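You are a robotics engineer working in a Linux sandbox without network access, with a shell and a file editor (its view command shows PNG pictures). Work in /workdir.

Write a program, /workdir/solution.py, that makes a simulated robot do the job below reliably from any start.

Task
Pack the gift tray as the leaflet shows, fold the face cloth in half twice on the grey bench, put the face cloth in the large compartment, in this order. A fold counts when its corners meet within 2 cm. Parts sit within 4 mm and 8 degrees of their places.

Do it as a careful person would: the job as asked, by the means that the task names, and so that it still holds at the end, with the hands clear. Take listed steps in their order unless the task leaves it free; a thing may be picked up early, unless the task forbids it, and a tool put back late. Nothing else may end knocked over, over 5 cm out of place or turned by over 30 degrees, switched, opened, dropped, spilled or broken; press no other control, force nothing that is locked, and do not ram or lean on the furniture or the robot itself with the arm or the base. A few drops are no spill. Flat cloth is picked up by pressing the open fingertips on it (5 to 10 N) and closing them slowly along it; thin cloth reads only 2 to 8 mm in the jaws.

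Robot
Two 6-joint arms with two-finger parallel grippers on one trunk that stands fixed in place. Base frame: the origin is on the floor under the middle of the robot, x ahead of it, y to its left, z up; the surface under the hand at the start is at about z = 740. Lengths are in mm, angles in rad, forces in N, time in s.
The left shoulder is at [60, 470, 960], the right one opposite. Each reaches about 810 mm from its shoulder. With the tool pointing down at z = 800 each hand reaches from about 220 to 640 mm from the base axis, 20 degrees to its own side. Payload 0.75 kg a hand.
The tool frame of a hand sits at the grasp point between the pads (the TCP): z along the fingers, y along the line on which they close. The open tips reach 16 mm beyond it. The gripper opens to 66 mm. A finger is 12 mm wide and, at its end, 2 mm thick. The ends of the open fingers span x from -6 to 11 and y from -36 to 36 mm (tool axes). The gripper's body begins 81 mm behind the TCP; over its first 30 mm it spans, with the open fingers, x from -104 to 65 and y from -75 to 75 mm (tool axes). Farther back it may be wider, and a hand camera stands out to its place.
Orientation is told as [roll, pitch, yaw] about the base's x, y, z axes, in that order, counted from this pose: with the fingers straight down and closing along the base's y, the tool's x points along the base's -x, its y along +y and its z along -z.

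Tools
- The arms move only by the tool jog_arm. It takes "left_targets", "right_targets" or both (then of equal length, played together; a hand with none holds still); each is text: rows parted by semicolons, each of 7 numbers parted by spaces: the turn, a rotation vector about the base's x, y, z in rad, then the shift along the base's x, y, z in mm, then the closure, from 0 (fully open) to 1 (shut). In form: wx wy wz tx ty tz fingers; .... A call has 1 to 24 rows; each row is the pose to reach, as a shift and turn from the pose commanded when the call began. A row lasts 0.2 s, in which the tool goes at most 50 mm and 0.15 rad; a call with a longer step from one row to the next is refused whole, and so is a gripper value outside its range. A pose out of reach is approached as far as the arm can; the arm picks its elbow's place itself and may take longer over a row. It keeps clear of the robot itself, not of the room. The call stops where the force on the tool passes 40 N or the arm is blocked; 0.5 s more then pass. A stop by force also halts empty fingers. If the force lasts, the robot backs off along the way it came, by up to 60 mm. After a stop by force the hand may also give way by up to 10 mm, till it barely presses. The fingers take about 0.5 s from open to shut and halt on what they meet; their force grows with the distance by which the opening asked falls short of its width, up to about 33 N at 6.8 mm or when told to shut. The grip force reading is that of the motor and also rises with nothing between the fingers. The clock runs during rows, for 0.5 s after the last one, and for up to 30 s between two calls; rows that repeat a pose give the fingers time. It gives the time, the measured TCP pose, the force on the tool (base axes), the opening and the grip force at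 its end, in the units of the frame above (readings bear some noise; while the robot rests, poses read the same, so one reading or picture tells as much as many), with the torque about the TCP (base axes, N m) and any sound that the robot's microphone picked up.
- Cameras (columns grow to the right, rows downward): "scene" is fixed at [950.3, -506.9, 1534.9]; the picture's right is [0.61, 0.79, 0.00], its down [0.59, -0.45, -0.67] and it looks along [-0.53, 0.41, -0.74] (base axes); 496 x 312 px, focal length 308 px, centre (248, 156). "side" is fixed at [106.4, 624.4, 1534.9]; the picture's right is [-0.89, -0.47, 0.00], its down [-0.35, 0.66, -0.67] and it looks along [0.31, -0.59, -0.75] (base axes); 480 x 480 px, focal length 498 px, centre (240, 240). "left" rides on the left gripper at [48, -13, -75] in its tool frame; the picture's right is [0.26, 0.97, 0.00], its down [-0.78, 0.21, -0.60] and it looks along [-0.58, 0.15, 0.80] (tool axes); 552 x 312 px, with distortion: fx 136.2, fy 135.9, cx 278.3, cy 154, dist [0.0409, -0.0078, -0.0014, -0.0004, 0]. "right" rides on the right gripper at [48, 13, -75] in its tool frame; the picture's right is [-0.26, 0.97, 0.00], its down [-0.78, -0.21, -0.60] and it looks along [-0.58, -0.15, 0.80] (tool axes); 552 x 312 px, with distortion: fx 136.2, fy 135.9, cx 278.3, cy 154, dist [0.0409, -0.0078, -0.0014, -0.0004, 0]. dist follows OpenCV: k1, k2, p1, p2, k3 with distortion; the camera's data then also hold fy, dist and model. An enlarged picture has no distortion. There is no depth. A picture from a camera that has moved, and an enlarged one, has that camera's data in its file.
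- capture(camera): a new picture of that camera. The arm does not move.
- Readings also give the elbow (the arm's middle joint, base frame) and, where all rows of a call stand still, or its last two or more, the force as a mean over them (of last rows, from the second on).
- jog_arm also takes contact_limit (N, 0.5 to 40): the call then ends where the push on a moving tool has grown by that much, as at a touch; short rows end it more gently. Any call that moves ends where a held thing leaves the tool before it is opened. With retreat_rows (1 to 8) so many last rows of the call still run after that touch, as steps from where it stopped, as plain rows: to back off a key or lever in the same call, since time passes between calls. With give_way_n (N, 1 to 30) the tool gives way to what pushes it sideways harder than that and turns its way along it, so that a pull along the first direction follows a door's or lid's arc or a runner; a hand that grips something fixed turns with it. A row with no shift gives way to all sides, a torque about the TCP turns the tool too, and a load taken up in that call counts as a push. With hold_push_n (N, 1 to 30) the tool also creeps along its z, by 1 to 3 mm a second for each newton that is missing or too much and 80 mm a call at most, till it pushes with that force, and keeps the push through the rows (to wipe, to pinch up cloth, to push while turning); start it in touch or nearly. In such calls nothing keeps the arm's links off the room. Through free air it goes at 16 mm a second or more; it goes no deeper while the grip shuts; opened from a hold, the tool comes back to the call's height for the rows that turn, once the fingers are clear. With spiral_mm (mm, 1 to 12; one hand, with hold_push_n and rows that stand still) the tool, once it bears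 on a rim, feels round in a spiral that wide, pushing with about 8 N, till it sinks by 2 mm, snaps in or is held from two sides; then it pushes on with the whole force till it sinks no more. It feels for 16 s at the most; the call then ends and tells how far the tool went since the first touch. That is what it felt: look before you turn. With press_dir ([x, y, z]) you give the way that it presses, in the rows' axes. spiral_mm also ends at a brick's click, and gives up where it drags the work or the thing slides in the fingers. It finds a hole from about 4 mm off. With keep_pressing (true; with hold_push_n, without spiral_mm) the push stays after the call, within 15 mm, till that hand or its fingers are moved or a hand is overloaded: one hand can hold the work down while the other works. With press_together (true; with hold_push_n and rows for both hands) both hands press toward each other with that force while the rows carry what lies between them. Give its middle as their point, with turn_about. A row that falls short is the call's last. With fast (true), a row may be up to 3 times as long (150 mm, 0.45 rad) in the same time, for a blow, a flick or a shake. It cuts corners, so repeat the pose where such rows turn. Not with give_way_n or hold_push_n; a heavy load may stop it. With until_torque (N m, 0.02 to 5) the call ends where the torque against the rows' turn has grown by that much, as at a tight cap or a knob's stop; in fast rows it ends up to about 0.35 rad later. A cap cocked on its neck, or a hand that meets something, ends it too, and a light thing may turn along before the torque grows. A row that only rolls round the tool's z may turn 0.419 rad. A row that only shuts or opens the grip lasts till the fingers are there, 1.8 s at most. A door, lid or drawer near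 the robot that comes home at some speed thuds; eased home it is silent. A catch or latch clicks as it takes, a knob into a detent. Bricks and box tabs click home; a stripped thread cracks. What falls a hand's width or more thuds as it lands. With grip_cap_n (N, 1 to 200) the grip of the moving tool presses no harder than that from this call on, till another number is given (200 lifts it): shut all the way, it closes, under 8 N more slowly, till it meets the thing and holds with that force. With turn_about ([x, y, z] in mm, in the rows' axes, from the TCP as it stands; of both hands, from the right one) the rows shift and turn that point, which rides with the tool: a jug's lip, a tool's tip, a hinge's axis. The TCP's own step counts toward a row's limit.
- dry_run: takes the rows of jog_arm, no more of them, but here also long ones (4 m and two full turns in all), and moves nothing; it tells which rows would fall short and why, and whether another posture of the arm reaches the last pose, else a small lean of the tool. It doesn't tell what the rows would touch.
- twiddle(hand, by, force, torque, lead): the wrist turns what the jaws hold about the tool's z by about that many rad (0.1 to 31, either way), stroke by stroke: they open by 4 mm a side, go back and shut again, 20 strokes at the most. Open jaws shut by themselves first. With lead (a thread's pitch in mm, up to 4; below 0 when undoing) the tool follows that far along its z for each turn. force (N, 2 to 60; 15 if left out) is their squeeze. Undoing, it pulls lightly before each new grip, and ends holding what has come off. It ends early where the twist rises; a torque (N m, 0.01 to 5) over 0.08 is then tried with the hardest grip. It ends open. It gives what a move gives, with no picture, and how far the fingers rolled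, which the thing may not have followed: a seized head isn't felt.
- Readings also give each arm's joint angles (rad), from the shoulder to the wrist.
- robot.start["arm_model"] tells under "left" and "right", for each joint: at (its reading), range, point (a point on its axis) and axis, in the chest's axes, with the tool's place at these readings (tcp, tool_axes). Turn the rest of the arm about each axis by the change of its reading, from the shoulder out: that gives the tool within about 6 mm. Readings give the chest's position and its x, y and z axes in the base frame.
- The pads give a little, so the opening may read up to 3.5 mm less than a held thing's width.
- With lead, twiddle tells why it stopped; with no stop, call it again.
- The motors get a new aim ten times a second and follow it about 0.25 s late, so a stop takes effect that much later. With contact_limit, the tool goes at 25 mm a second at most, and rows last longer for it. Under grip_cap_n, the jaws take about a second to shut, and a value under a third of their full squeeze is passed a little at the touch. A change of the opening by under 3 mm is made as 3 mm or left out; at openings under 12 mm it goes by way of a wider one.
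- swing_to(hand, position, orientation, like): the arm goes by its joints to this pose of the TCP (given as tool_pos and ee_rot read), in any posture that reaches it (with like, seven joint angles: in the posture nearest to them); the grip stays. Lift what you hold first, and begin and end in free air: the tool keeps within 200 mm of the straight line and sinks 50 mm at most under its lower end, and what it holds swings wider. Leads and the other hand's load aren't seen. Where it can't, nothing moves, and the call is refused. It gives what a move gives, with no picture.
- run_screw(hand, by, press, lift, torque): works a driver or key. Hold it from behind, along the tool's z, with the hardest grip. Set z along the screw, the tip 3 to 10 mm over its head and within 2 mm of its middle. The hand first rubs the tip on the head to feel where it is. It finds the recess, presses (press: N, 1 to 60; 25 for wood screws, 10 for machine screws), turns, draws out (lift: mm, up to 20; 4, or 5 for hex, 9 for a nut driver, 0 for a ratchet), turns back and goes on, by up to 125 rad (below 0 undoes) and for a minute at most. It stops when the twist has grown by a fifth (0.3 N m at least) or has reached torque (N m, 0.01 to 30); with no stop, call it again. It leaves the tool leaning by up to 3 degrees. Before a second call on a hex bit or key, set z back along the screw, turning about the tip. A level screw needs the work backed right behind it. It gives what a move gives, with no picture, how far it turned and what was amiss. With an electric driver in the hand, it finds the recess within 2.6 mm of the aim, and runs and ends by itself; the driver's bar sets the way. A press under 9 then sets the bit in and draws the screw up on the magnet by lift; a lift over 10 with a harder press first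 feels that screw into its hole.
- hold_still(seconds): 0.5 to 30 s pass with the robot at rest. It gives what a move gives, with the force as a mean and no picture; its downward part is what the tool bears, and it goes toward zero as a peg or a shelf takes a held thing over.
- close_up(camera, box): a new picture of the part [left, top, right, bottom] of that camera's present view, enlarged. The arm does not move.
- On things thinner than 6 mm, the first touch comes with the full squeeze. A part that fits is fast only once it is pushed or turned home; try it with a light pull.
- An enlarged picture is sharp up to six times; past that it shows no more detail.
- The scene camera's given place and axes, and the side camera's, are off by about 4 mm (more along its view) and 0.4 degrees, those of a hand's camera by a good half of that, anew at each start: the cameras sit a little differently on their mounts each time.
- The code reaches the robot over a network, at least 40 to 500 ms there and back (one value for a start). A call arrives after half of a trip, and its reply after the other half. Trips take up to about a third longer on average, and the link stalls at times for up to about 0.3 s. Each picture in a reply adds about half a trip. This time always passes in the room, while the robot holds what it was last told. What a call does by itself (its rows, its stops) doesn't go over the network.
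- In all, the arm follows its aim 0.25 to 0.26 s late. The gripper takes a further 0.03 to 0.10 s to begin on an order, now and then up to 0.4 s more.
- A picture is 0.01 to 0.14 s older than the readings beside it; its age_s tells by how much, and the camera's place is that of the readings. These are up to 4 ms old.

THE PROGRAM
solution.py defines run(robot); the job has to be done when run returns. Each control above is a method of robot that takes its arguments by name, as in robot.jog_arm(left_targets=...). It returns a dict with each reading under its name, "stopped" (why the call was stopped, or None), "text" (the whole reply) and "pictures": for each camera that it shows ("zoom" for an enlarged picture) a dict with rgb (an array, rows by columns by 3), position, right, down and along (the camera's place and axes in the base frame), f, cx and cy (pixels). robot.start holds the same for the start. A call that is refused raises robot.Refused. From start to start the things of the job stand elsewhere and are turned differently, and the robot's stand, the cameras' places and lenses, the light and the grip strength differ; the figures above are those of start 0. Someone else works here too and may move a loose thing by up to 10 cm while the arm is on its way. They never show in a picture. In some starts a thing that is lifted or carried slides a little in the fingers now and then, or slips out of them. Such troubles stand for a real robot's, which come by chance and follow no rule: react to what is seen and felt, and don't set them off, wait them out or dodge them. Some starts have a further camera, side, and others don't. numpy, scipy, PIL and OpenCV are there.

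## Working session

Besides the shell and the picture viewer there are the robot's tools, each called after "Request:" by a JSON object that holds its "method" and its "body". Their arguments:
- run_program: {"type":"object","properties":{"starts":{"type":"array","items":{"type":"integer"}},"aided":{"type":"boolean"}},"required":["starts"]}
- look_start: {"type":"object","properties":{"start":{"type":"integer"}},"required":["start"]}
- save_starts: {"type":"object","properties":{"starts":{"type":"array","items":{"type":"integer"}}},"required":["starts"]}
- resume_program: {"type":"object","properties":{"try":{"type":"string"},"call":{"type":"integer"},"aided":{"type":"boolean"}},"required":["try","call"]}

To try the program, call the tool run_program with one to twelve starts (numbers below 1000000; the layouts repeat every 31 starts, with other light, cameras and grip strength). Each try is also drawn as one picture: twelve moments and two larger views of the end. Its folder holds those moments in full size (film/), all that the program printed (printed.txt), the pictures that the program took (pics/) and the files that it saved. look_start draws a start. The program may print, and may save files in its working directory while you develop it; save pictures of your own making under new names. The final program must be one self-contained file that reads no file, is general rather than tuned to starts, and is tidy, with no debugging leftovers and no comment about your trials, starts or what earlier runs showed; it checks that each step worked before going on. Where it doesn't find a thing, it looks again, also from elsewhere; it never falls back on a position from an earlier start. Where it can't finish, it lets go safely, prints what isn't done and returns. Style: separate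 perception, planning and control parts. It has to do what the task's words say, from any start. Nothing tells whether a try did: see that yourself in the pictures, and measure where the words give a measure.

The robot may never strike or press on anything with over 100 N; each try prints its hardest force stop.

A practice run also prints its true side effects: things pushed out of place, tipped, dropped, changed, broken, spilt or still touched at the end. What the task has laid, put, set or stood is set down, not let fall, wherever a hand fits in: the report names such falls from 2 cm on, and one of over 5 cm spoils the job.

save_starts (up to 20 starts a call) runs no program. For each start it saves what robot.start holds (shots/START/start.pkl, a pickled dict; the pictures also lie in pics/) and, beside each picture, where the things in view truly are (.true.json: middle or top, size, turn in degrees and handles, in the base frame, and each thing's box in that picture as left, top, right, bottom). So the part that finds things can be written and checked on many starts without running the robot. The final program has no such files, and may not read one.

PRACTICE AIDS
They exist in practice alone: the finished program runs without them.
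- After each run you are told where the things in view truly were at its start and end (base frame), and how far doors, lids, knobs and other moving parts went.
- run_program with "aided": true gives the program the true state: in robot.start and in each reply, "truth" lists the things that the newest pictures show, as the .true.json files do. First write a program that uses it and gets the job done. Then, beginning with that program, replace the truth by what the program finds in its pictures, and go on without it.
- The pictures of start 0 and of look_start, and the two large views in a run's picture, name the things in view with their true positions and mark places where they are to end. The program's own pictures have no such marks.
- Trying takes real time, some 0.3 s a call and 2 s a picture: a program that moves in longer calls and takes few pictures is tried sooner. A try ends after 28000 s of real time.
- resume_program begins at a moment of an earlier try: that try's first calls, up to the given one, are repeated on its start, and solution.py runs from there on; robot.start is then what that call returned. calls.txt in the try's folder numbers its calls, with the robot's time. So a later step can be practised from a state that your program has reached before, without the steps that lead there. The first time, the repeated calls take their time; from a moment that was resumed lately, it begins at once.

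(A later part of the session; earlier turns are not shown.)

```bash
cd /workdir && cat src/c_perception.py src/c_perception2.py
```

```text
# ====================================================================== perception

class View:
    """An undistorted picture with its camera's data."""

    def __init__(self, camera, picture, joints=None, opening=None):
        self.camera, self.joints, self.opening = camera, joints, opening
        self.read_frame = camera_frame(picture)
        self.focal, self.centre = picture["f"], np.array([picture["cx"], picture["cy"]]) - 0.5
        self.rgb = cv2.GaussianBlur(picture["rgb"].astype(np.float32), (0, 0), 0.7)
        self.log = np.log(self.rgb + 12)
        tint = np.ptp(self.log, axis=2)
        level = self.log.mean(axis=2)
        self.white = np.median(self.log[(tint < max(0.16, np.percentile(tint, 3))) & (level > 4.3)]
                               if ((tint < 0.16) & (level > 4.3)).mean() > 0.03 else np.full((1, 3), 5.0), axis=0)
        dark = (level < min(self.white.mean() - 0.62, 4.35)) & (tint < 0.2)
        self.robot = cv2.dilate(cv2.morphologyEx(dark.astype(np.uint8), cv2.MORPH_OPEN, np.ones((5, 5))),
                                np.ones((5, 5)))

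    def pixels(self, points):
        """Where points in the camera's axes show."""
        return self.centre + self.focal * points[..., :2] / np.maximum(points[..., 2:], 1.0)

    def sample(self, image, pixels):
        """The image at these pixels; NaN outside it."""
        maps = pixels.astype(np.float32)
        return cv2.remap(image.astype(np.float32), maps[..., 0], maps[..., 1], cv2.INTER_LINEAR,
                         borderMode=cv2.BORDER_CONSTANT, borderValue=(np.nan,) * 4)

    def coloured(self, colours):
        """Mask of the pixels of some colour classes."""
        log = cv2.GaussianBlur(self.log, (0, 0), 0.7) - self.white
        red, blue, level = log[..., 0] - log[..., 1], log[..., 2] - log[..., 1], log.mean(axis=2)
        masks = {"teal": (red < -0.13) & (blue > -0.2) & (blue < 0.1),
                 "brown": (red - blue > 0.24) & (red > 0.06) & (blue < -0.11) & (blue < -0.6 * red),
                 "pink": (red > 0.11) & (blue > -0.4 * red - 0.05) & (blue < 0.55 * red),
                 "purple": (blue > 0.14) & (red > 0.06) & (blue > 0.9 * red)}
        return np.any([masks[colour] for colour in colours], axis=0) & (level > -1.45)


def camera_frame(picture):
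    return frame(picture["position"], nearest_turn(np.array([picture[k] for k in ("right", "down", "along")]).T))


class Plan:
    """A map of the bench as seen from above."""

    def __init__(self, low, high, cell):
        self.low, self.cell = np.array(low, float), cell
        self.places = np.stack(np.meshgrid(*(np.arange(a, b, cell) for a, b in zip(low, high))), axis=-1)

    def drawn(self, view, camera, image, z):
        """The image laid on the level z; NaN where the view does not reach."""
        points = np.concatenate([self.places, np.full(self.places.shape[:2] + (1,), z)], axis=-1)
        return view.sample(image, view.pixels(apply(inverse(camera), points)).clip(-9, 9999))

    def disc(self, diameter):
        return cv2.getStructuringElement(cv2.MORPH_ELLIPSE, (int(diameter / self.cell) | 1,) * 2)

    def outlines(self, mask):
        """The outlines of the mask's patches, the largest first."""
        found = cv2.findContours(mask.astype(np.uint8), cv2.RETR_EXTERNAL, cv2.CHAIN_APPROX_NONE)[0]
        return [self.low + self.cell * c[:, 0] for c in sorted(found, key=cv2.contourArea, reverse=True)]


def stencils(shape, yaw, cell):
    """Pairs of masks: where the shape's colour should show from above, and where it should not."""
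    border = 20 if shape is TRAY else 11
    half = int((norm(shape.size[:2]) / 2 + border) / cell) + 1
    grid = np.stack(np.meshgrid(*[np.arange(-half, half + 1) * cell] * 2), axis=-1)
    x, y = grid @ heading(yaw), grid @ heading(yaw + np.pi / 2)
    beyond = norm(grid) - 19 if shape is LIGHT else np.maximum(abs(x) - shape.size[0] / 2, abs(y) - shape.size[1] / 2)
    inside, outside = beyond < -1, (beyond > 3) & (beyond < border)
    if shape is not TRAY:
        return [(inside, outside)]
    insert = (abs(x - WELLS_X) < 46) & (abs(y) < 104)
    cut_out = (abs(x - WELLS_X) < 27) & (abs(y) < 49)
    return [(inside & ~insert, outside), (cut_out, insert & (abs(x - WELLS_X) > 30))]


def sightings(view, camera, shape, low, high, count=3):
    """Places in an area that look like the shape, as (score, place, yaw), the likeliest first."""
    margin = shape.size[0] / 2 + 25
    plan = Plan(np.asarray(low) - margin, np.asarray(high) + margin, 5.0 if shape is TRAY else 2.5)
    z = BENCH + shape.size[2] * (1.0 if shape is LIGHT else 0.5)
    seen = (plan.drawn(view, camera, view.robot, z) < 0.5).astype(np.float32)
    mask = (plan.drawn(view, camera, view.coloured(shape.colours), z) > 0.5).astype(np.float32)
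    if shape is not TRAY:
        mask = cv2.morphologyEx(mask, cv2.MORPH_CLOSE, plan.disc(17))

    def share(stencil):
        kernel = (stencil / stencil.sum()).astype(np.float32)
        visible, coloured = (cv2.filter2D(image, -1, kernel, borderType=cv2.BORDER_CONSTANT)
                             for image in (seen, mask * seen))
        return (coloured + 0.15 * (1 - visible)) / (visible + 0.3 * (1 - visible))

    yaws = [0.0] if shape is LIGHT else np.radians(np.arange(0, 360 if shape is TRAY else 180, 7.5))
    scores = [np.mean([share(inside) - share(outside) for inside, outside in stencils(shape, yaw, plan.cell)], axis=0)
              for yaw in yaws]
    best, which = np.max(scores, axis=0), np.argmax(scores, axis=0)
    best[~((plan.places >= low) & (plan.places <= high)).all(axis=2)] = 0
    result = []
    while len(result) < count and best.max() > 0.42:
        peak = np.unravel_index(best.argmax(), best.shape)
        result.append((best[peak], plan.places[peak], yaws[which[peak]]))
        best[norm(plan.places - plan.places[peak]) < 0.45 * (shape.size[0] + shape.size[1])] = 0
    return result


def covered_bench(world, views, plan, colours):
    """Mask of the cells that show one of the colours in some view and bare bench in none."""
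    result = np.zeros(plan.places.shape[:2], bool)
    for z in (BENCH + 3, BENCH + 22):
        taken, bare = np.zeros_like(result), np.zeros_like(result)
        for view in views:
            camera = world.camera(view)
            shown = plan.drawn(view, camera, view.coloured(colours), z)
            taken |= shown > 0.5
            bare |= (shown < 0.5) & (plan.drawn(view, camera, view.robot, z) < 0.5)
        result |= taken & ~bare
    return cv2.morphologyEx(result.astype(np.uint8), cv2.MORPH_OPEN, plan.disc(12)) > 0


def flat_outline(piece, to_camera):
    """The piece's corners that make its outline, in order, and where they lie in the picture plane."""
    points = apply(to_camera, piece)
    flat = points[:, :2] / np.maximum(points[:, 2:], 1.0)
    order = cv2.convexHull((flat * 1000).astype(np.float32), returnPoints=False)[:, 0]
    return piece[order], flat[order]


def covered(flat_points, outline, margin=0.0):
    """Which points of the picture plane lie within a convex outline."""
    sides = unit(np.roll(outline, -1, axis=0) - outline)
    return (cross(sides, flat_points[:, None] - outline) > -margin).all(axis=1)


def rim_points(piece, to_camera, spacing):
    """Points along the piece's outline, with their places and outward normals in the picture plane."""
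    corners, flat = flat_outline(piece, to_camera)
    following = np.roll(corners, -1, axis=0)
    lengths = np.maximum(norm(following - corners), 1e-6)
    ends = np.cumsum(lengths)
    along = np.arange(spacing / 2, ends[-1], spacing)
    side = np.searchsorted(ends, along)
    points = following[side] + (corners - following)[side] * ((ends[side] - along) / lengths[side])[:, None]
    tangents = unit(np.roll(flat, -1, axis=0) - flat)[side]
    seen = apply(to_camera, points)
    ahead = seen[:, 2] > 15
    return points[ahead], seen[ahead, :2] / seen[ahead, 2:], (tangents[:, ::-1] * [1, -1])[ahead]


def visible_rims(view, thing, to_camera, screens):
    """Points of the thing's outline that nothing hides, with their outward normals in the picture."""
    shape = thing.shape
    pieces = finger_pieces(view.opening) if shape is FINGERS else shape.pieces
    outlines = [flat_outline(piece, to_camera)[1] for piece in pieces]
    pixel = 1 / view.focal
    groups = []
    for k, piece in enumerate(pieces):
        points, flat, normals = rim_points(piece, to_camera, 1.2 if shape is FINGERS else shape.size[1] / 30)
        free = points[:, 2] > (-12 if shape is FINGERS else thing.sunk - 0.1)
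        for other in outlines[:k] + outlines[k + 1:]:
            free &= ~covered(flat + 3 * pixel * normals, other, 1.5 * pixel)
        groups.append((points[free], flat[free], normals[free]))
    if shape is TRAY:
        floor, brim = INSERT_WINDOW
        for piece, window, sign in [(floor, brim, -1), (brim, floor, -1)] + [(cut, brim, 1) for cut in shape.hollows]:
            points, flat, normals = rim_points(piece, to_camera, 3.0 if sign > 0 else 5.0)
            free = covered(flat, flat_outline(window, to_camera)[1], -3 * pixel)
            groups.append((points[free], flat[free], sign * normals[free]))
    points, flat, normals = (np.concatenate(column) for column in zip(*groups))
    pixels = view.centre + view.focal * flat
    free = ((pixels > 6) & (pixels < np.array(view.robot.shape[::-1]) - 7)).all(axis=1)
    for screen in screens:
        free &= ~covered(flat, screen, 4 * pixel)
    if shape is not FINGERS:
        free[free] = view.robot[tuple(pixels[free].round().astype(int).T[::-1])] == 0
    return points[free], pixels[free], normals[free]


def find_edges(view, shape, pixels, normals, reach):
    """How far along each normal the shape's edge lies, in pixels; NaN where none shows within reach."""
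    offsets = np.arange(-np.ceil(reach.max()) - 5, np.ceil(reach.max()) + 5.1, 0.5)
    lines = pixels[:, None] + offsets[:, None] * normals[:, None]
    profile = view.sample(((view.log - view.white) @ shape.contrast).clip(*shape.span), lines)
    if shape is not FINGERS:
        profile[~(view.sample(view.robot, lines) < 0.5)] = np.nan
    smooth = ndimage.uniform_filter1d(np.nan_to_num(profile), 4, axis=1) + 0 * profile
    steps = np.nan_to_num(smooth[:, 6:-14] + smooth[:, 7:-13] - smooth[:, 14:-6] - smooth[:, 15:-5]) / 2
    middles = offsets[10:-10]
    steps[abs(middles) > reach[:, None] + 0.5] = 0
    best = np.argmax(steps * np.exp(-0.5 * (middles / reach[:, None]) ** 2), axis=1)
    rows = np.arange(len(pixels))
    colours = np.nan_to_num(view.sample(view.rgb, lines))[rows[:, None], best[:, None] + np.arange(4, 17)]
    across = colours[:, :2].mean(axis=1) - colours[:, -2:].mean(axis=1)
    slopes = np.einsum("nkc,nc->nk", -np.diff(colours, axis=1), across)
    slopes = np.maximum(slopes - 0.3 * slopes.max(axis=1, keepdims=True), 0) + 1e-9
    fine = slopes @ np.arange(-2.75, 3, 0.5) / slopes.sum(axis=1)
    return np.where(steps[rows, best] > 0.07, middles[best] + fine, np.nan)


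def top_face(view, shape, to_camera, margin):
    """A plan of the shape's top face with a margin round it, and the redness that the view shows on it."""
    half = shape.size[:2] / 2 + margin
    plan = Plan(-half, half + 0.1, 0.5)
    redness = (view.log - view.white) @ np.array([1, -1, 0], np.float32)
    return plan, np.nan_to_num(plan.drawn(view, inverse(to_camera), redness, shape.size[2]))


def find_pattern(view, thing, to_camera):
    """Points of the thing's top face and the pixels at which its pattern shows them, once along each picture axis."""
    plan, face = top_face(view, thing.shape, to_camera, 16)
    match, pattern = max(((cv2.minMaxLoc(cv2.matchTemplate(face, pattern, cv2.TM_CCOEFF_NORMED)), pattern)
                          for pattern in (thing.pattern, thing.pattern[::-1, ::-1].copy())), key=lambda pair: pair[0][1])
    warp = np.array([[1, 0, match[3][0]], [0, 1, match[3][1]], [0, 0, 1]], np.float32)
    try:
        likeness, warp = cv2.findTransformECC(pattern, face, warp, cv2.MOTION_HOMOGRAPHY, (3, 40, 1e-4), None, 5)
    except cv2.error:
        return None
    if likeness < 0.85:
        return None
    size = np.array(pattern.shape[::-1]) - 1
    cells = block(*np.linspace((0, 0), size, 4).T, [0])[:, :2]
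    seen = plan.low + plan.cell * cv2.perspectiveTransform(cells[None], warp)[0]
    points, seen = (np.c_[flat, np.full(len(flat), thing.shape.size[2])] for flat in (plan.cell * (cells - size / 2), seen))
    return points.repeat(2, axis=0), view.pixels(apply(to_camera, seen)).repeat(2, axis=0), np.tile(np.eye(2), (len(seen), 1))


class Belief:
    """A Gaussian over named blocks of small corrections."""

    def __init__(self):
        self.blocks, self.mean, self.spread = {}, np.zeros(0), np.zeros((0, 0))

    def fade(self, name, keep, deviations):
        """Keeps a share of what is known of a block and adds fresh doubt."""
        if name not in self.blocks:
            self.blocks[name] = len(self.mean) + np.arange(len(deviations))
            self.mean = np.pad(self.mean, (0, len(deviations)))
            self.spread = np.pad(self.spread, (0, len(deviations)))
        index = self.blocks[name]
        self.mean[index] *= keep
        self.spread[index] *= keep
        self.spread[:, index] *= keep
        self.spread[index, index] += np.square(deviations)


class Thing:
    """A thing's place: in the base frame, or in the tool's frame of the hand that holds it.

    sunk is how deep it sits in something else; contents gives the places, in its frame, of the things in it.
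    pattern is the look of its top face, taken from a view in which the share clarity of its outline was found.
    """

    def __init__(self, shape):
        self.shape, self.base, self.holder = shape, None, None
        self.sunk, self.contents = 0.0, {}
        self.pattern, self.clarity = None, 0.0


Fit = namedtuple("Fit", "mean spread shares")


class World:
    """What is known of the arms' errors and the things' places, and its upkeep from pictures."""

    JOINT_ERROR = np.radians([1.2, 1.0, 1.2, 3.0, 2.0, 2.0])
    JOINT_PLAY = np.radians([0.08, 0.08, 0.1, 0.2, 0.2, 0.2])
    MOUNT_ERROR = [2.5, 2.5, 2.5, 0.003, 0.003, 0.003]

    def __init__(self, start):
        self.arms = {hand: Arm(start["arm_model"][hand], np.array(start["chest position"])) for hand in HANDS}
        self.joints = {hand: np.array(start[hand + "_joint angles"])[Arm.JOINTS] for hand in HANDS}
        self.openings = {hand: start[hand + "_opening"] for hand in HANDS}
        self.mounts = {hand: inverse(self.arms[hand].tool_at(self.joints[hand]))
                       @ camera_frame(start["pictures"][hand]) for hand in HANDS}
        self.belief = Belief()
        self.belief.fade("scene", 0, [4, 4, 6, 0.007, 0.007, 0.007])
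        for hand in HANDS:
            self.belief.fade((hand, "joints"), 0, self.JOINT_ERROR)
            self.belief.fade((hand, "play"), 0, self.JOINT_PLAY)
            self.belief.fade((hand, "mount"), 0, self.MOUNT_ERROR)

    def part(self, name, mean=None):
        return (self.belief.mean if mean is None else mean)[self.belief.blocks[name]]

    def joint_offsets(self, hand, mean=None):
        return self.part((hand, "joints"), mean) + self.part((hand, "play"), mean)

    def arm_moved(self, hand, joints):
        """Takes a new reading; joints that have moved may sit differently in their play."""
        moved = norm(joints - self.joints[hand])
        keep = np.exp(-moved / 0.25)
        self.belief.fade((hand, "play"), keep, self.JOINT_PLAY * np.sqrt(1 - keep ** 2))
        self.belief.fade((hand, "joints"), 1, np.full(6, 0.0012 * np.sqrt(moved)))
        self.joints[hand] = joints

    def tool(self, hand):
        return self.arms[hand].tool_at(self.joints[hand] + self.joint_offsets(hand))

    def camera(self, view, mean=None):
        if view.camera not in HANDS:
            return view.read_frame @ nudge(self.part(view.camera, mean))
        arm = self.arms[view.camera]
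        error = arm.tool_at(view.joints + self.joint_offsets(view.camera, mean)) @ inverse(arm.tool_at(view.joints))
        return error @ view.read_frame @ nudge(self.part((view.camera, "mount"), mean))

    def place_of(self, thing):
        own = thing.base @ nudge(self.part(thing))
        return self.tool(thing.holder) @ own if thing.holder else own

    def put(self, thing, base, deviations, holder=None, sunk=0.0):
        thing.base, thing.holder, thing.sunk = base, holder, sunk
        self.belief.fade(thing, 0, deviations)

    def lay(self, thing, place, yaw, doubt, z=BENCH):
        """Notes that the thing lies level at about this place."""
        self.put(thing, level_frame(*place, z, yaw), [doubt, doubt, 0.2, 0.002, 0.002, min(doubt / 60, 0.3)])

    def jostled(self, thing):
        """Notes that the thing may have been pushed a little."""
        self.belief.fade(thing, 1, [2.5, 2.5, 0, 0, 0, 0.012])

    def to_camera(self, view, things, mean):
        """Each thing's frame in the camera's axes."""
        from_base = inverse(self.camera(view, mean))
        result = []
        for thing in things:
            own = np.eye(4) if thing.shape is FINGERS else thing.base @ nudge(self.part(thing, mean))
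            if thing.holder or thing.shape is FINGERS:
                result.append(inverse(self.mounts[view.camera] @ nudge(self.part((view.camera, "mount"), mean))) @ own)
            else:
                result.append(from_base @ own)
        return result

    def fit(self, view, things, reach, guess=None, by_pattern=True):
        """Fits the things, given from front to back, to the picture: by their patterns, or else by their outlines.

        Returns the new mean and spread and, for each thing, the share of its outline that was found.
        """
        names = [(view.camera, kind) for kind in ("joints", "play", "mount")] if view.camera in HANDS else [view.camera]
        index = np.concatenate([self.belief.blocks[name] for name in names + things if name in self.belief.blocks])
        prior = np.linalg.inv(self.belief.spread)
        mean = self.belief.mean.copy() if guess is None else guess
        for within in (reach, *np.geomspace(reach, 1.0, int(2 * np.log(reach)) + 2), 0.5):
            edges = self.edges(view, things, mean, within, by_pattern)
            found = np.concatenate([~np.isnan(edge[3]) for edge in edges])
            doubt, wide = (np.concatenate([edge[k] for edge in edges]) for k in (4, 5))
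            misses = self.misses(view, things, edges, mean)
            slopes = np.zeros((len(misses), len(mean)))
            for k in index:
                slopes[:, k] = (self.misses(view, things, edges, mean + 1e-5 * np.eye(len(mean))[k]) - misses) / 1e-5
            step = np.zeros(len(mean))
            for scale in np.maximum([wide, wide / 2, wide / 3, wide / 4], 0.7):
                weights = found / (1 + ((misses + slopes @ step) / scale) ** 2) ** 2 / doubt ** 2
                information = prior + slopes.T * weights @ slopes
                step = np.linalg.solve(information, prior @ (self.belief.mean - mean) - slopes.T @ (weights * misses))
            mean = mean + step
        close = np.split(found & (abs(misses + slopes @ step) < 1.5), np.cumsum([len(e[0]) for e in edges])[:-1])
        return Fit(mean, np.linalg.inv(information), [part.sum() / max(len(part), 25) for part in close])

    def edges(self, view, things, mean, reach, by_pattern):
        """For each thing: its points, their pixels and directions, the offsets found along these, doubts and reaches."""
        result, screens = [], []
        if view.camera in HANDS and things[0].shape is not FINGERS:
            to_camera = self.to_camera(view, [Thing(FINGERS)], mean)[0]
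            screens = [flat_outline(piece, to_camera)[1] for piece in finger_pieces(view.opening)]
        for thing, to_camera in zip(things, self.to_camera(view, things, mean)):
            screens += [flat_outline(other.shape.body, to_camera @ place)[1] for other, place in thing.contents.items()]
            marks = by_pattern and thing.pattern is not None and find_pattern(view, thing, to_camera)
            points, pixels, normals = marks or visible_rims(view, thing, to_camera, screens)
            scale = view.focal / apply(to_camera, points)[:, 2]
            wide = np.clip(reach * scale, 2.5, 45)
            offsets = np.zeros(len(points))
            if len(points) and not marks:
                offsets = find_edges(view, thing.shape, pixels, normals, wide)
            doubt = np.hypot(0.35, 0.2 * scale) * np.sqrt(1 + len(points) / 12)
            result.append((points, pixels, normals, offsets, doubt, wide))
            if thing.shape is not FINGERS:
                screens.append(flat_outline(thing.shape.body, to_camera)[1])
        return result

    def misses(self, view, things, edges, mean):
        return np.concatenate([((view.pixels(apply(to_camera, points)) - pixels) * normals).sum(axis=1)
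                               - np.nan_to_num(offsets) for to_camera, (points, pixels, normals, offsets, *_)
                               in zip(self.to_camera(view, things, mean), edges)])

    def update(self, view, things, reach, guess=None, least=0.5):
        """Takes the fit in if every thing was found within reach and the result is believable.

        The soap's pattern is learnt from the clearest view of its outline. The rack may fit better a slat farther on.
        """
        first = things[0]
        learning = first.shape is SOAP and not first.holder and first.clarity < 0.9
        fit = self.fit(view, things, reach, guess, not learning)
        if learning and first.clarity and fit.shares[0] < max(0.85, first.clarity):
            learning, fit = False, self.fit(view, things, reach, guess)
        if first.shape is RACK and 0.3 < fit.shares[0] < 0.8:
            pitch = SLAT_PITCH * np.eye(len(fit.mean))[self.belief.blocks[first][0]]
            for other in [self.fit(view, things, reach, fit.mean + side * pitch) for side in (1, -1)]:
                fit = other if other.shares[0] > fit.shares[0] + 0.08 else fit
        change = fit.mean - self.belief.mean
        if min(fit.shares) < least or change @ np.linalg.solve(self.belief.spread, change) > 60:
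            return False
        self.belief.mean, self.belief.spread = fit.mean, (fit.spread + fit.spread.T) / 2
        if learning:
            first.pattern = top_face(view, first.shape, self.to_camera(view, [first], fit.mean)[0], -3.5)[1]
            first.clarity = fit.shares[0]
        return True

    def update_at(self, view, thing, place, yaw, level=True):
        """Updates with a thing that was sighted, moved or not: level on the bench, or else lying on something."""
        before = (thing.base, self.belief.mean.copy(), self.belief.spread.copy())
        period = 2 * np.pi if thing.shape is TRAY else np.pi
        turned = 0.0 if thing.shape is LIGHT else wrap(yaw - yaw_of(thing.base), period)
        guess = self.belief.mean.copy()
        guess[self.belief.blocks[thing]] = [*apply(inverse(thing.base), np.array([*place, BENCH]))[:2], 0, 0, 0, turned]
        if level and abs(thing.base[2, 3] - BENCH) < 1 and self.update(view, [thing], 8, guess):
            return True
        if level:
            self.lay(thing, place, yaw, 20)
        else:
            eye, spot = self.camera(view)[:3, 3], np.array([*place, BENCH + thing.shape.size[2] / 2])
            spot += (eye - spot) * 12 / (eye[2] - spot[2])
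            self.put(thing, level_frame(*spot[:2], BENCH + 12, yaw), [12, 12, 9, 0.2, 0.2, 0.25])
        if self.update(view, [thing], 8):
            return True
        thing.base, self.belief.mean, self.belief.spread = before
        return False

    def outline_points(self, thing):
        half = thing.shape.size / 2
        return apply(self.place_of(thing), block((-half[0], half[0]), (-half[1], half[1]), (0, 2 * half[2])))


class Eyes:
    """Takes pictures."""

    def __init__(self, robot, world):
        self.robot, self.world = robot, world

    def look(self, camera, points=None, margin=12):
        """A picture of the camera's whole view, or of the part in which the points show."""
        first = self.robot.start["pictures"][camera]
        size = np.array(first["rgb"].shape[1::-1], float)
        low, high = np.zeros(2), size
        if points is not None:
            place = self.world.tool(camera) @ self.world.mounts[camera] if camera in HANDS else camera_frame(first)
            seen = apply(inverse(place), points)
            pixels = [first["cx"], first["cy"]] + first["f"] * seen[:, :2] / np.maximum(seen[:, 2:], 10)
            low, high = (pixels.min(axis=0) - margin).clip(0, size), (pixels.max(axis=0) + margin).clip(0, size)
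            half = size / 2 * np.clip(max((high - low) / size), 0.3, 1.0)
            middle = ((low + high) / 2).clip(half, size - half)
            low, high = middle - half, middle + half
        reply = self.robot.close_up(camera=camera, box=[round(float(value), 1) for value in (*low, *high)])
        return View(camera, reply["pictures"]["zoom"], self.world.joints.get(camera), self.world.openings.get(camera))


class Corner:
    """A square corner of the cloth. The cloth fills the quarter turn that follows yaw; a low flaw marks a clear one."""

    def __init__(self, place, yaw, flaw=0.0):
        self.place, self.yaw, self.flaw = place, yaw, flaw

    def at(self, first, second):
        """The place that lies so far along its first and its second edge."""
        return self.place + first * heading(self.yaw) + second * heading(self.yaw + np.pi / 2)


class ClothOutline:
    """The outline that the cloth has in a view if it lies at the level z: points 1 mm apart, anticlockwise."""

    def __init__(self, view, camera, centre, radius, z):
        plan = Plan(centre - radius, centre + radius, 1.0)
        mask = (plan.drawn(view, camera, view.coloured(["purple"]), z) > 0.5).astype(np.uint8)
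        mask = cv2.morphologyEx(cv2.morphologyEx(mask, cv2.MORPH_CLOSE, plan.disc(5)), cv2.MORPH_OPEN, plan.disc(3))
        self.area = float(mask.sum())
        self.points, self.clear = np.zeros((0, 2)), np.zeros(0, bool)
        if self.area < 600:
            return
        points = ndimage.gaussian_filter1d(plan.outlines(mask)[0][::-1], 1.2, axis=0, mode="wrap")
        lengths = np.r_[0, np.cumsum(norm(np.diff(points, axis=0)))]
        self.points = np.array([np.interp(np.arange(lengths[-1]), lengths, column) for column in points.T]).T
        outward = unit(np.roll(self.points, -3, axis=0) - np.roll(self.points, 3, axis=0))[:, ::-1] * [1, -1]
        beside = np.c_[self.points + 6 * outward, np.full(len(outward), z)]
        level = view.sample((view.log - view.white).mean(axis=2), view.pixels(apply(inverse(camera), beside))[None])[0]
        self.clear = (level > -0.82) & (abs(self.points - centre) < radius - 3).all(axis=1)

    def corners(self, arm=36, bluntness=3.5):
        """The places where two straight stretches of that length meet squarely, the clearest first."""
        count = len(self.points)
        if count < 3 * arm:
            return []
        lines, flaws = [], 0.0
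        for way in (1, -1):
            index = (np.arange(count)[:, None] + way * np.arange(int(1.5 * bluntness) + 1, arm)) % count
            stretch = self.points[index]
            middle = stretch.mean(axis=1)
            along = unit(np.einsum("k,nkc->nc", np.linspace(-1, 1, index.shape[1]), stretch))
            lines.append((middle, along))
            bend = abs(cross(along[:, None], stretch - middle[:, None])).max(axis=1)
            flaws = flaws + (bend / 2.0) ** 2 + 12 * (1 - self.clear[index].mean(axis=1))
        (first_middle, first), (second_middle, second) = lines
        sine = cross(first, second)
        places = first_middle + first * (cross(second_middle - first_middle, second) / np.maximum(sine, 0.1))[:, None]
        skew = np.arctan2(sine, (first * second).sum(axis=1)) - np.pi / 2
        flaws = flaws + (skew / 0.2) ** 2 + (norm(places - self.points) / bluntness) ** 2
        best = np.flatnonzero((flaws < 9) & (flaws == ndimage.minimum_filter1d(flaws, arm, mode="wrap")))
        return sorted((Corner(places[k], angle_of(first[k]) + skew[k] / 2, flaws[k]) for k in best),
                      key=lambda corner: corner.flaw)

    def edge_at(self, place, outward, length, reach):
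        """The place, moved outward or inward on to the outline's stretch of that length around it, if that is seen."""
        offsets = self.points[self.clear] - place
        offsets = offsets[(abs(cross(outward, offsets)) < length / 2) & (abs(offsets @ outward) < reach)] @ outward
        return place + np.median(offsets) * outward if len(offsets) > 12 else place

    def box(self):
        """The corners of the least rectangle round the outline, anticlockwise from the far right one, and its sides."""
        centre, sides, degrees = cv2.minAreaRect(self.points.astype(np.float32))
        yaw = wrap(np.radians(degrees), np.pi / 2)
        sides = np.array(sides if abs(wrap(np.radians(degrees) - yaw, np.pi)) < 1 else sides[::-1])
        corners = [Corner(centre + x * sides[0] / 2 * heading(yaw) + y * sides[1] / 2 * heading(yaw + np.pi / 2),
                          yaw + (k + 1) * np.pi / 2) for k, (x, y) in enumerate(((1, -1), (1, 1), (-1, 1), (-1, -1)))]
        return corners, sides
```

```bash
cd /workdir && cat src/d_planning.py src/d_planning2.py src/e_control.py
```

```text
# ======================================================================== planning

WORK_AREA = (np.array([235.0, -640.0]), np.array([700.0, 640.0]))
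REACH = 588.0
CARRY_HEIGHT = 40.0
TRAVEL_Z = BENCH + 125
GRIP_HEIGHT = {DISH: 8.5, RACK: 13.0, SOAP: 7.0, LIGHT: 10.0}
RELEASE_HEIGHT = {DISH: 2.0, RACK: 5.0, SOAP: 2.0, LIGHT: 1.5}
SEAT_LEVEL = {DISH: TRAY_FLOOR, RACK: 7.0, SOAP: 30.0, LIGHT: TRAY_FLOOR}
SEAT_DEPTH = {DISH: 7.5, RACK: 15.0, SOAP: 0.0, LIGHT: 7.5}
GRIPPER_BODY = block((-104, 65), (-75, 75), (-111, -81))
RESTING = {"left": make_pose((300, 250), 1020, 0.0, (0.15, 0)), "right": make_pose((300, -290), 1020, 0.0, (0.15, 0))}


def lookouts(hand):
    """Poses from which a hand's camera sees its side of the bench."""
    rest = RESTING[hand]
    side = np.sign(rest[1])
    return [rest, rest + [0, 0, 20, 0, 0.4, 0], make_pose((330, 470 * side), 1040, 0.0, (0.35, 0)),
            make_pose((340, 110 * side), 1000, 0.0, (0.4, -0.2 * side))]


def turned_near(pose, arm):
    """The pose with its yaw counted so that the wrist need not wind round."""
    bearing = arm.bearing(pose)
    return np.r_[pose[:3], bearing + wrap(pose[3] - bearing), pose[4:]]


def viewpoint(arm, place, distance, yaw=None):
    """The most upright pose in which a hand's camera has a place on the bench in clear view."""
    bearing = arm.bearing(place)
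    for lean in np.arange(0, 1.0, 0.04):
        pose = drawn_back(make_pose(place, BENCH, bearing if yaw is None else yaw, lean * heading(bearing)), distance)
        pose[:3] -= (36 - 0.1 * distance) * tool_frame(pose)[:3, 0]
        if arm.stretch(pose) <= REACH:
            break
    return turned_near(pose, arm)


def run_up(arm, pose):
    """A pose aslant above the given one. Coming from there, the joints' friction and play act alike each time."""
    outward, sideways = heading(arm.bearing(pose)), heading(arm.bearing(pose) + np.pi / 2)
    return pose + np.r_[np.clip(REACH - arm.stretch(pose), 0, 5) * outward + 8 * sideways, 16, 0.05, -0.03 * sideways]


def strain(arm, pose, far):
    """How awkward a pose near the bench is. The gripper should stay short of x = far, where the leaflet leans."""
    body = apply(tool_frame(pose), GRIPPER_BODY)
    winding = abs(wrap(pose[3] - arm.bearing(pose)))
    if arm.stretch(pose) > REACH or body[:, 2].min() < BENCH + 35 or winding > 2.7:
        return np.inf
    return norm(pose[4:]) + 0.1 * winding + max(0.0, (body[:, 0] - 0.5 * (body[:, 2] - BENCH)).max() - far) / 40


def best_pose(arm, place, z, yaws, far, present, sideways=(0.0,)):
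    """The least awkward pose at a place that has one of the yaws and leans about its closing line, and its strain.

    Of two that are about as good, it is the one nearer to the present pose.
    """
    choices = []
    for yaw, lean, side in itertools.product(yaws, np.arange(-0.9, 0.91, 0.05), sideways):
        pose = turned_near(make_pose(place, z, yaw, lean * heading(yaw) + side * heading(yaw + np.pi / 2)), arm)
        choices.append((strain(arm, pose, far) + 4 * abs(side), pose))
    cost, pose = min(choices, key=lambda choice: choice[0] + 0.03 * abs(choice[1][3] - present[3]))
    return pose, cost


def grasp_pose(arm, shape, place, far, present):
    """Where the fingers take a part across its width, and the pose's strain."""
    yaws = np.arange(12) * np.pi / 6 if shape is LIGHT else yaw_of(place) + np.array([0, np.pi])
    return best_pose(arm, place[:2, 3], place[2, 3] + GRIP_HEIGHT[shape], yaws, far, present, (0, -0.1, 0.1, -0.2, 0.2))


def finger_room(pose, width, gap, obstacles):
    """How far the nearest obstacle point is from the space in which the fingers close from gap to width."""
    x, y, z = apply(inverse(tool_frame(pose)), obstacles).T
    rise = FINGERTIPS[2] - z
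    return np.max([-rise, abs(x - FINGERTIPS[0]) - 5 - 0.27 * rise, width / 2 - 2 - abs(y),
                   abs(y) - gap / 2 - 2.2 - 0.47 * rise], axis=0).min()


def cramped_grasp(arm, shape, place, gap, obstacles):
    """Where the fingers take a part that lies, maybe tilted, among obstacles, and the pose's strain."""
    lean = -unit(place[:2, 2]) * min(tilt_of(place), 0.5)
    yaws = np.arange(12) * np.pi / 6 if shape is LIGHT else yaw_of(place) + np.array([0, np.pi])
    shifts = [0] if shape is LIGHT else shape.size[0] * np.array([0, -0.22, 0.22])
    choices = []
    for yaw, shift, height in itertools.product(yaws, shifts, (GRIP_HEIGHT[shape], shape.size[2] - 5.5)):
        spot = apply(place, np.array([shift, 0, height]))
        pose = turned_near(make_pose(spot, spot[2], yaw, lean), arm)
        room = finger_room(pose, shape.size[1], gap, obstacles)
        choices.append((strain(arm, pose, np.inf) + max(0.0, 3 - room) / 3 + abs(shift) / 60 + height / 50, pose))
    cost, pose = min(choices, key=lambda choice: choice[0])
    return pose, cost


def placing_pose(arm, held, goal, yaws):
    """The pose that brings a held part to its goal, turned by that one of the yaws which suits the arm best."""
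    poses = [pose_of(goal @ level_frame(0, 0, 0, yaw) @ inverse(held), arm.bearing(goal[:2, 3])) for yaw in yaws]
    return min(poses, key=lambda pose: abs(pose[3] - arm.bearing(pose)) + max(0.0, arm.stretch(pose) - REACH) / 5)


def relay_goal(giver, taker, shape, held, clutter, front):
    """A free place on the bench at which one arm can set a held part down and the other can take it."""
    choices = []
    for x, y, yaw in itertools.product(front + np.arange(0, 200, 12), np.arange(-168, 169, 14), np.radians([90, 110, 70, 130, 50])):
        reach = norm(np.array([x, y]) - taker.shoulder[:2])
        if reach > REACH + 70:
            continue
        goal = level_frame(x, y, BENCH, yaw)
        local = abs(apply(inverse(goal), clutter)[:, :2]) - shape.size[:2] / 2 - [0, 14]
        room = min(norm(np.maximum(local, 0)).min(initial=35), 35)
        pose = placing_pose(giver, held, goal, (0, np.pi))
        if room > 3 and giver.stretch(pose) <= REACH:
            edge = max(0.0, front + 22 + abs(heading(yaw)[0]) * shape.size[0] / 2 - x)
            choices.append((max(0.0, reach - REACH + 8) / 30 + (35 - room) ** 2 / 250 + edge / 40
                            + 0.3 * abs(yaw - np.pi / 2) + reach / 2000, goal))
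    if not choices:
        raise Trouble("no free place between the arms")
    return min(choices, key=lambda choice: choice[0])[1]


def carry_path(start, end, lift, tall, radius, front):
    """Poses from above start to above end that keep low, going round tall things where that is not far.

    lift is the fingertips' height over the held part's foot; tall holds points on the tops of tall things.
    """
    def sampled(via):
        corners = np.array([start[:2], via, end[:2]])
        lengths = np.r_[0, np.cumsum(norm(np.diff(corners, axis=0)) + 1e-6)]
        along = np.linspace(0, lengths[-1], int(lengths[-1] / 28) + 2)
        places = np.array([np.interp(along, lengths, column) for column in corners.T]).T
        gaps = norm(places[:, None] - tall[:, :2]) - radius
        return places, (tall[:, 2] + 12 - 2 * np.maximum(gaps, 0)).max(axis=1, initial=BENCH + CARRY_HEIGHT)

    middle = (start[:2] + end[:2]) / 2
    vias = [np.maximum(middle + [dx, dy], [front + 10, -np.inf]) for dx in range(-150, 91, 30) for dy in (-50, 0, 50)]
    places, heights = min((sampled(via) for via in [middle, *vias]), key=lambda route: (
        norm(np.diff(route[0], axis=0)).sum() + 3 * (route[1] - BENCH - CARRY_HEIGHT).sum()))
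    shares = np.linspace(0, 1, len(places))[:, None]
    return list(np.c_[places, heights + lift, start[3:] + shares * (end[3:] - start[3:])])


CLOTH = 272.0
LAYER = 6.0
SCOOP_LEAN = 0.82
OWN_SIDE = {"left": 1, "right": -1}


def reachable(arm, pose, way=None):
    """The pose, leaned that way, or else away from the shoulder, as far as it takes to reach it."""
    away = np.r_[0, 0, 0, 0, 0.02 * heading(arm.bearing(pose) if way is None else way)]
    while arm.stretch(pose) > REACH and norm(pose[4:]) < 1:
        pose = pose + away
    return turned_near(pose, arm)


def corner_pair(seen):
    """Of the corners seen from two places, the likeliest two ends of one hem, anticlockwise; or None.

    A corner that lies on the bench shows at the same place from both; the tip of a raised fold does not.
    """
    corners = [Corner(corner.place, corner.yaw, corner.flaw + 4) for corner in seen[0] + seen[1]]
    for first, second in itertools.product(*seen):
        apart = norm(first.place - second.place)
        if apart < 16:
            corners.append(Corner((first.place + second.place) / 2, first.yaw + wrap(second.yaw - first.yaw) / 2,
                                  (first.flaw + second.flaw) / 2 + (apart / 8) ** 2))
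    choices = []
    for first, second in itertools.permutations(corners, 2):
        line = second.place - first.place
        bends = abs(wrap(np.array([first.yaw, second.yaw - np.pi / 2]) - angle_of(line)))
        if 140 < norm(line) < CLOTH + 25 and bends.max() < 1.25:
            cost = first.flaw + second.flaw + max(0.0, CLOTH - 25 - norm(line)) / 20 + (bends ** 2).sum()
            choices.append((cost + abs(wrap(angle_of(line) - np.pi / 2)) / 2, first, second))
    return min(choices, key=lambda choice: choice[0])[1:] if choices else None


def edge_pose(arm, corner, side, inside, back, z, lean):
    """A pose by the left (side 1) or right (side -1) end of a hem that closes along it, the camera beyond it.

    It lies inside from the side edge and back from the hem, and leans inward.
    """
    inward, backward = corner.yaw + np.pi / 2 * np.array([side > 0, side < 0])
    place = corner.place + inside * heading(inward) + back * heading(backward)
    return reachable(arm, make_pose(place, z, backward, lean * heading(inward)))


def hem_pose(arm, ends, side, span, back, height, lean):
    """The pose of the left (side 1) or right (side -1) of two hands that hold a hem so far back from two places."""
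    line = unit(ends[1] - ends[0])
    backward = angle_of(line) + np.pi / 2
    place = (ends[0] + ends[1] + side * span * line) / 2 + back * heading(backward)
    return reachable(arm, make_pose(place, BENCH + height, backward, -0.25 * side * line - lean * heading(backward)))


def lies_straight(right, left):
    """Whether these two corners end a hem that lies stretched out across the bench."""
    line = left.place - right.place
    bends = wrap(np.array([np.pi / 2, right.yaw, left.yaw - np.pi / 2]) - angle_of(line))
    return abs(norm(line) - CLOTH) < 14 and abs(bends).max() < 0.17


def fold_ends(outline):
    """The middles of the right and the left end of the once folded cloth, on a line that runs along its fold."""
    corners, sides = outline.box()
    near = heading(corners[0].yaw + np.pi / 2)
    fold = [outline.edge_at(corners[3].at(0, share * sides[1]), near, 80, 20) for share in (0.22, 0.78)]
    way = unit(fold[1] - fold[0])
    middle = np.mean(fold, axis=0) + CLOTH / 4 * heading(angle_of(way) - np.pi / 2)
    return [outline.edge_at(middle + side * sides[1] / 2 * way, side * way, 70, 25) for side in (-1, 1)]


def scoop_pose(arm, place, inward, inside, gap, z):
    """A pose that leans toward a fold at this place, with the lower fingertip so far inside it and at the level z."""
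    middle = place + (inside + gap / 2 * np.cos(SCOOP_LEAN)) * heading(inward)
    return reachable(arm, make_pose(middle, z + gap / 2 * np.sin(SCOOP_LEAN), inward - np.pi / 2,
                                    SCOOP_LEAN * heading(inward)), inward)


def trail_ends(hand, site, number):
    """Where a hanging cloth first touches the bench, and where the hand ends that draws it out."""
    ways = ([((-40, 330), (30, -30)), ((-80, 130), (190, 90)), ((30, -10), (-20, 350))] if hand == "left"
            else [((-80, -40), (170, -90))])
    return site + np.array(ways[number % len(ways)])


def is_folded(outline, folds):
    """Whether the outline is that of the cloth with all its corners together after so many folds."""
    if outline.area < 6000:
        return False
    sides = outline.box()[1]
    excess = sides - (CLOTH / 2, CLOTH / folds)
    return outline.area > 0.88 * sides.prod() and -10 < excess.min() and (excess < (17, 26 if folds == 1 else 21)).all()


def in_compartment(outline, tray):
    local = apply(inverse(tray), np.c_[outline.points, np.full(len(outline.points), BENCH)]) - LARGE_COMPARTMENT
    return bool((abs(local[:, :2]) < COMPARTMENT_SIZE / 2 + 3).all())


# ========================================================================= control

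class Hand:
    """One arm's readings, and what is known of its commands."""

    FRICTION = np.array([4.0, 14.0, 7.5, 5.0, 6.0, 4.0]) / 1000
    SAG = np.array([0.0, 0.0, -22.0, 0.0, 11.0, 0.0]) / 1000
    WIDEST = 66.0

    def __init__(self, name, world, start):
        self.name, self.world, self.arm = name, world, world.arms[name]
        self.lead, self.pressing = np.zeros(6), None
        self.read(start)
        self.gap = self.opening if self.opening < self.WIDEST - 1 else self.WIDEST

    def read(self, reply):
        self.world.arm_moved(self.name, np.array(reply[self.name + "_joint angles"])[Arm.JOINTS])
        self.opening = self.world.openings[self.name] = reply[self.name + "_opening"]
        self.push = reply[self.name + "_wrist_force"][2]

    @property
    def tool(self):
        return self.world.tool(self.name)

    @property
    def pose(self):
        tool = self.tool
        return pose_of(tool, self.arm.bearing(tool[:3, 3]))

    def command(self):
        """The frame that the motors are thought to aim at."""
        if self.pressing is not None:
            return self.pressing
        return self.arm.tool_at(self.world.joints[self.name] + self.SAG + self.lead)

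    def commands_for(self, poses):
        """Frames to command so that the tool passes these poses in spite of the joints' friction."""
        offsets = self.world.joint_offsets(self.name)
        joints = resting = self.world.joints[self.name]
        for pose in poses:
            joints = self.arm.joints_for(tool_frame(pose), joints + offsets) - offsets
            moving = abs(joints - resting) > 0.0012
            self.lead = np.where(moving, np.sign(joints - resting) * self.FRICTION, self.lead)
            resting = np.where(moving, joints, resting)
            yield self.arm.tool_at(resting + self.SAG + self.lead)


class Motion:
    """Moves the hands along paths of poses."""

    def __init__(self, robot, world):
        self.robot = robot
        self.hands = {name: Hand(name, world, robot.start) for name in HANDS}

    def call(self, tool, **arguments):
        reply = getattr(self.robot, tool)(**arguments)
        for hand in self.hands.values():
            hand.read(reply)
        return reply

    def follow(self, paths, step=36.0, gaps=None, press=False, **options):
        """Takes each hand through its poses, in step with the other. Tells why it stopped, if it did.

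        With press, the last pose lies beyond something on which the hand is to bear.
        """
        corners = {hand: np.array([hand.pose, *path]) for hand, path in paths.items()}
        legs = np.max([np.maximum(norm(np.diff(c[:, :3], axis=0)), 290 * norm(np.diff(c[:, 3:], axis=0)))
                       for c in corners.values()], axis=0)
        times = np.concatenate([k + np.linspace(0, 1, max(1, int(np.ceil(leg / step))) + 1)[1:]
                                for k, leg in enumerate(legs)])
        plans = {}
        for hand, poses in corners.items():
            dense = np.array([np.interp(times, np.arange(len(poses)), column) for column in poses.T]).T
            frames = [hand.command(), *hand.commands_for(dense)]
            gap = (gaps or {}).get(hand, hand.gap)
            plans[hand] = list(zip(frames, np.linspace(hand.gap, gap, len(frames))))
            hand.pressing = frames[-1] if press else None
        return self.play(self.refined(plans), options)

    @staticmethod
    def refined(plans):
        """The plans with rows put in where a step would be too long."""
        result = {hand: plan[:1] for hand, plan in plans.items()}
        for k in range(1, len(next(iter(plans.values())))):
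            steps = {hand: row_between(plan[k - 1][0], plan[k][0]) for hand, plan in plans.items()}
            count = int(max(max(norm(s[:3]) / 0.145, norm(s[3:]) / 48) for s in steps.values())) + 1
            for hand, step in steps.items():
                before = plans[hand][k - 1][0]
                result[hand] += [(frame(before[:3, 3] + step[3:] * share, turn(step[:3] * share) @ before[:3, :3]),
                                  plans[hand][k][1]) for share in np.arange(1, count + 1) / count]
        return result

    def play(self, plans, options):
        rows = len(next(iter(plans.values()))) - 1
        for part in np.array_split(np.arange(1, rows + 1), (rows + 23) // 24):
            targets = {}
            for hand, plan in plans.items():
                targets[hand.name + "_targets"] = ";".join(
                    " ".join("%.4f" % value for value in
                             [*row_between(plan[part[0] - 1][0], plan[k][0]), 1 - plan[k][1] / Hand.WIDEST])
                    for k in part)
                hand.gap = plan[part[-1]][1]
            reply = self.call("jog_arm", **targets, **options)
            stopped = reply["stopped"] or ("out of reach" if "out of reach" in reply["text"] else None)
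            if stopped:
                for hand in plans:
                    hand.lead, hand.pressing = np.zeros(6), None
                return stopped
        return None

    def settle(self, targets, within=1.5, tries=2):
        """Corrects a move's sideways miss; a small one with the wrist alone, which sticks least."""
        for _ in range(tries):
            paths = {}
            for hand, pose in targets.items():
                miss = pose - hand.pose
                if max(norm(miss[:2]), 80 * abs(miss[3])) > within:
                    paths[hand] = [swung(hand.pose, pose) if norm(miss[:2]) < 7 else pose]
            if not paths or self.follow(paths):
                return

    def sink(self, hand, depth, within=1.5, down=-UP, **options):
        """Lowers the hand by a depth. Tells why it stopped, if it did."""
        start, way = hand.pose, np.r_[down, 0, 0, 0]
        stopped = self.follow({hand: [start + depth * way]}, step=7, **options)
        short = depth - (hand.pose - start) @ way
        if not stopped and short > within:
            stopped = self.follow({hand: [start + (depth - 0.35 * short) * way]}, **options)
        return stopped

    def set_jaws(self, gaps, rows=1, **options):
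        """Brings the jaws to these gaps while the arms stand still."""
        for count in (rows, 1, 1):
            plans = {hand: [(np.eye(4), value) for value in np.linspace(hand.gap, gap, count + 1)]
                     for hand, gap in gaps.items()}
            if self.play(plans, options) != "out of reach":
                return

    def wait(self, seconds):
        self.call("hold_still", seconds=seconds)


def row_between(first, second):
    return np.r_[turn_vector(second[:3, :3] @ first[:3, :3].T), second[:3, 3] - first[:3, 3]]
```

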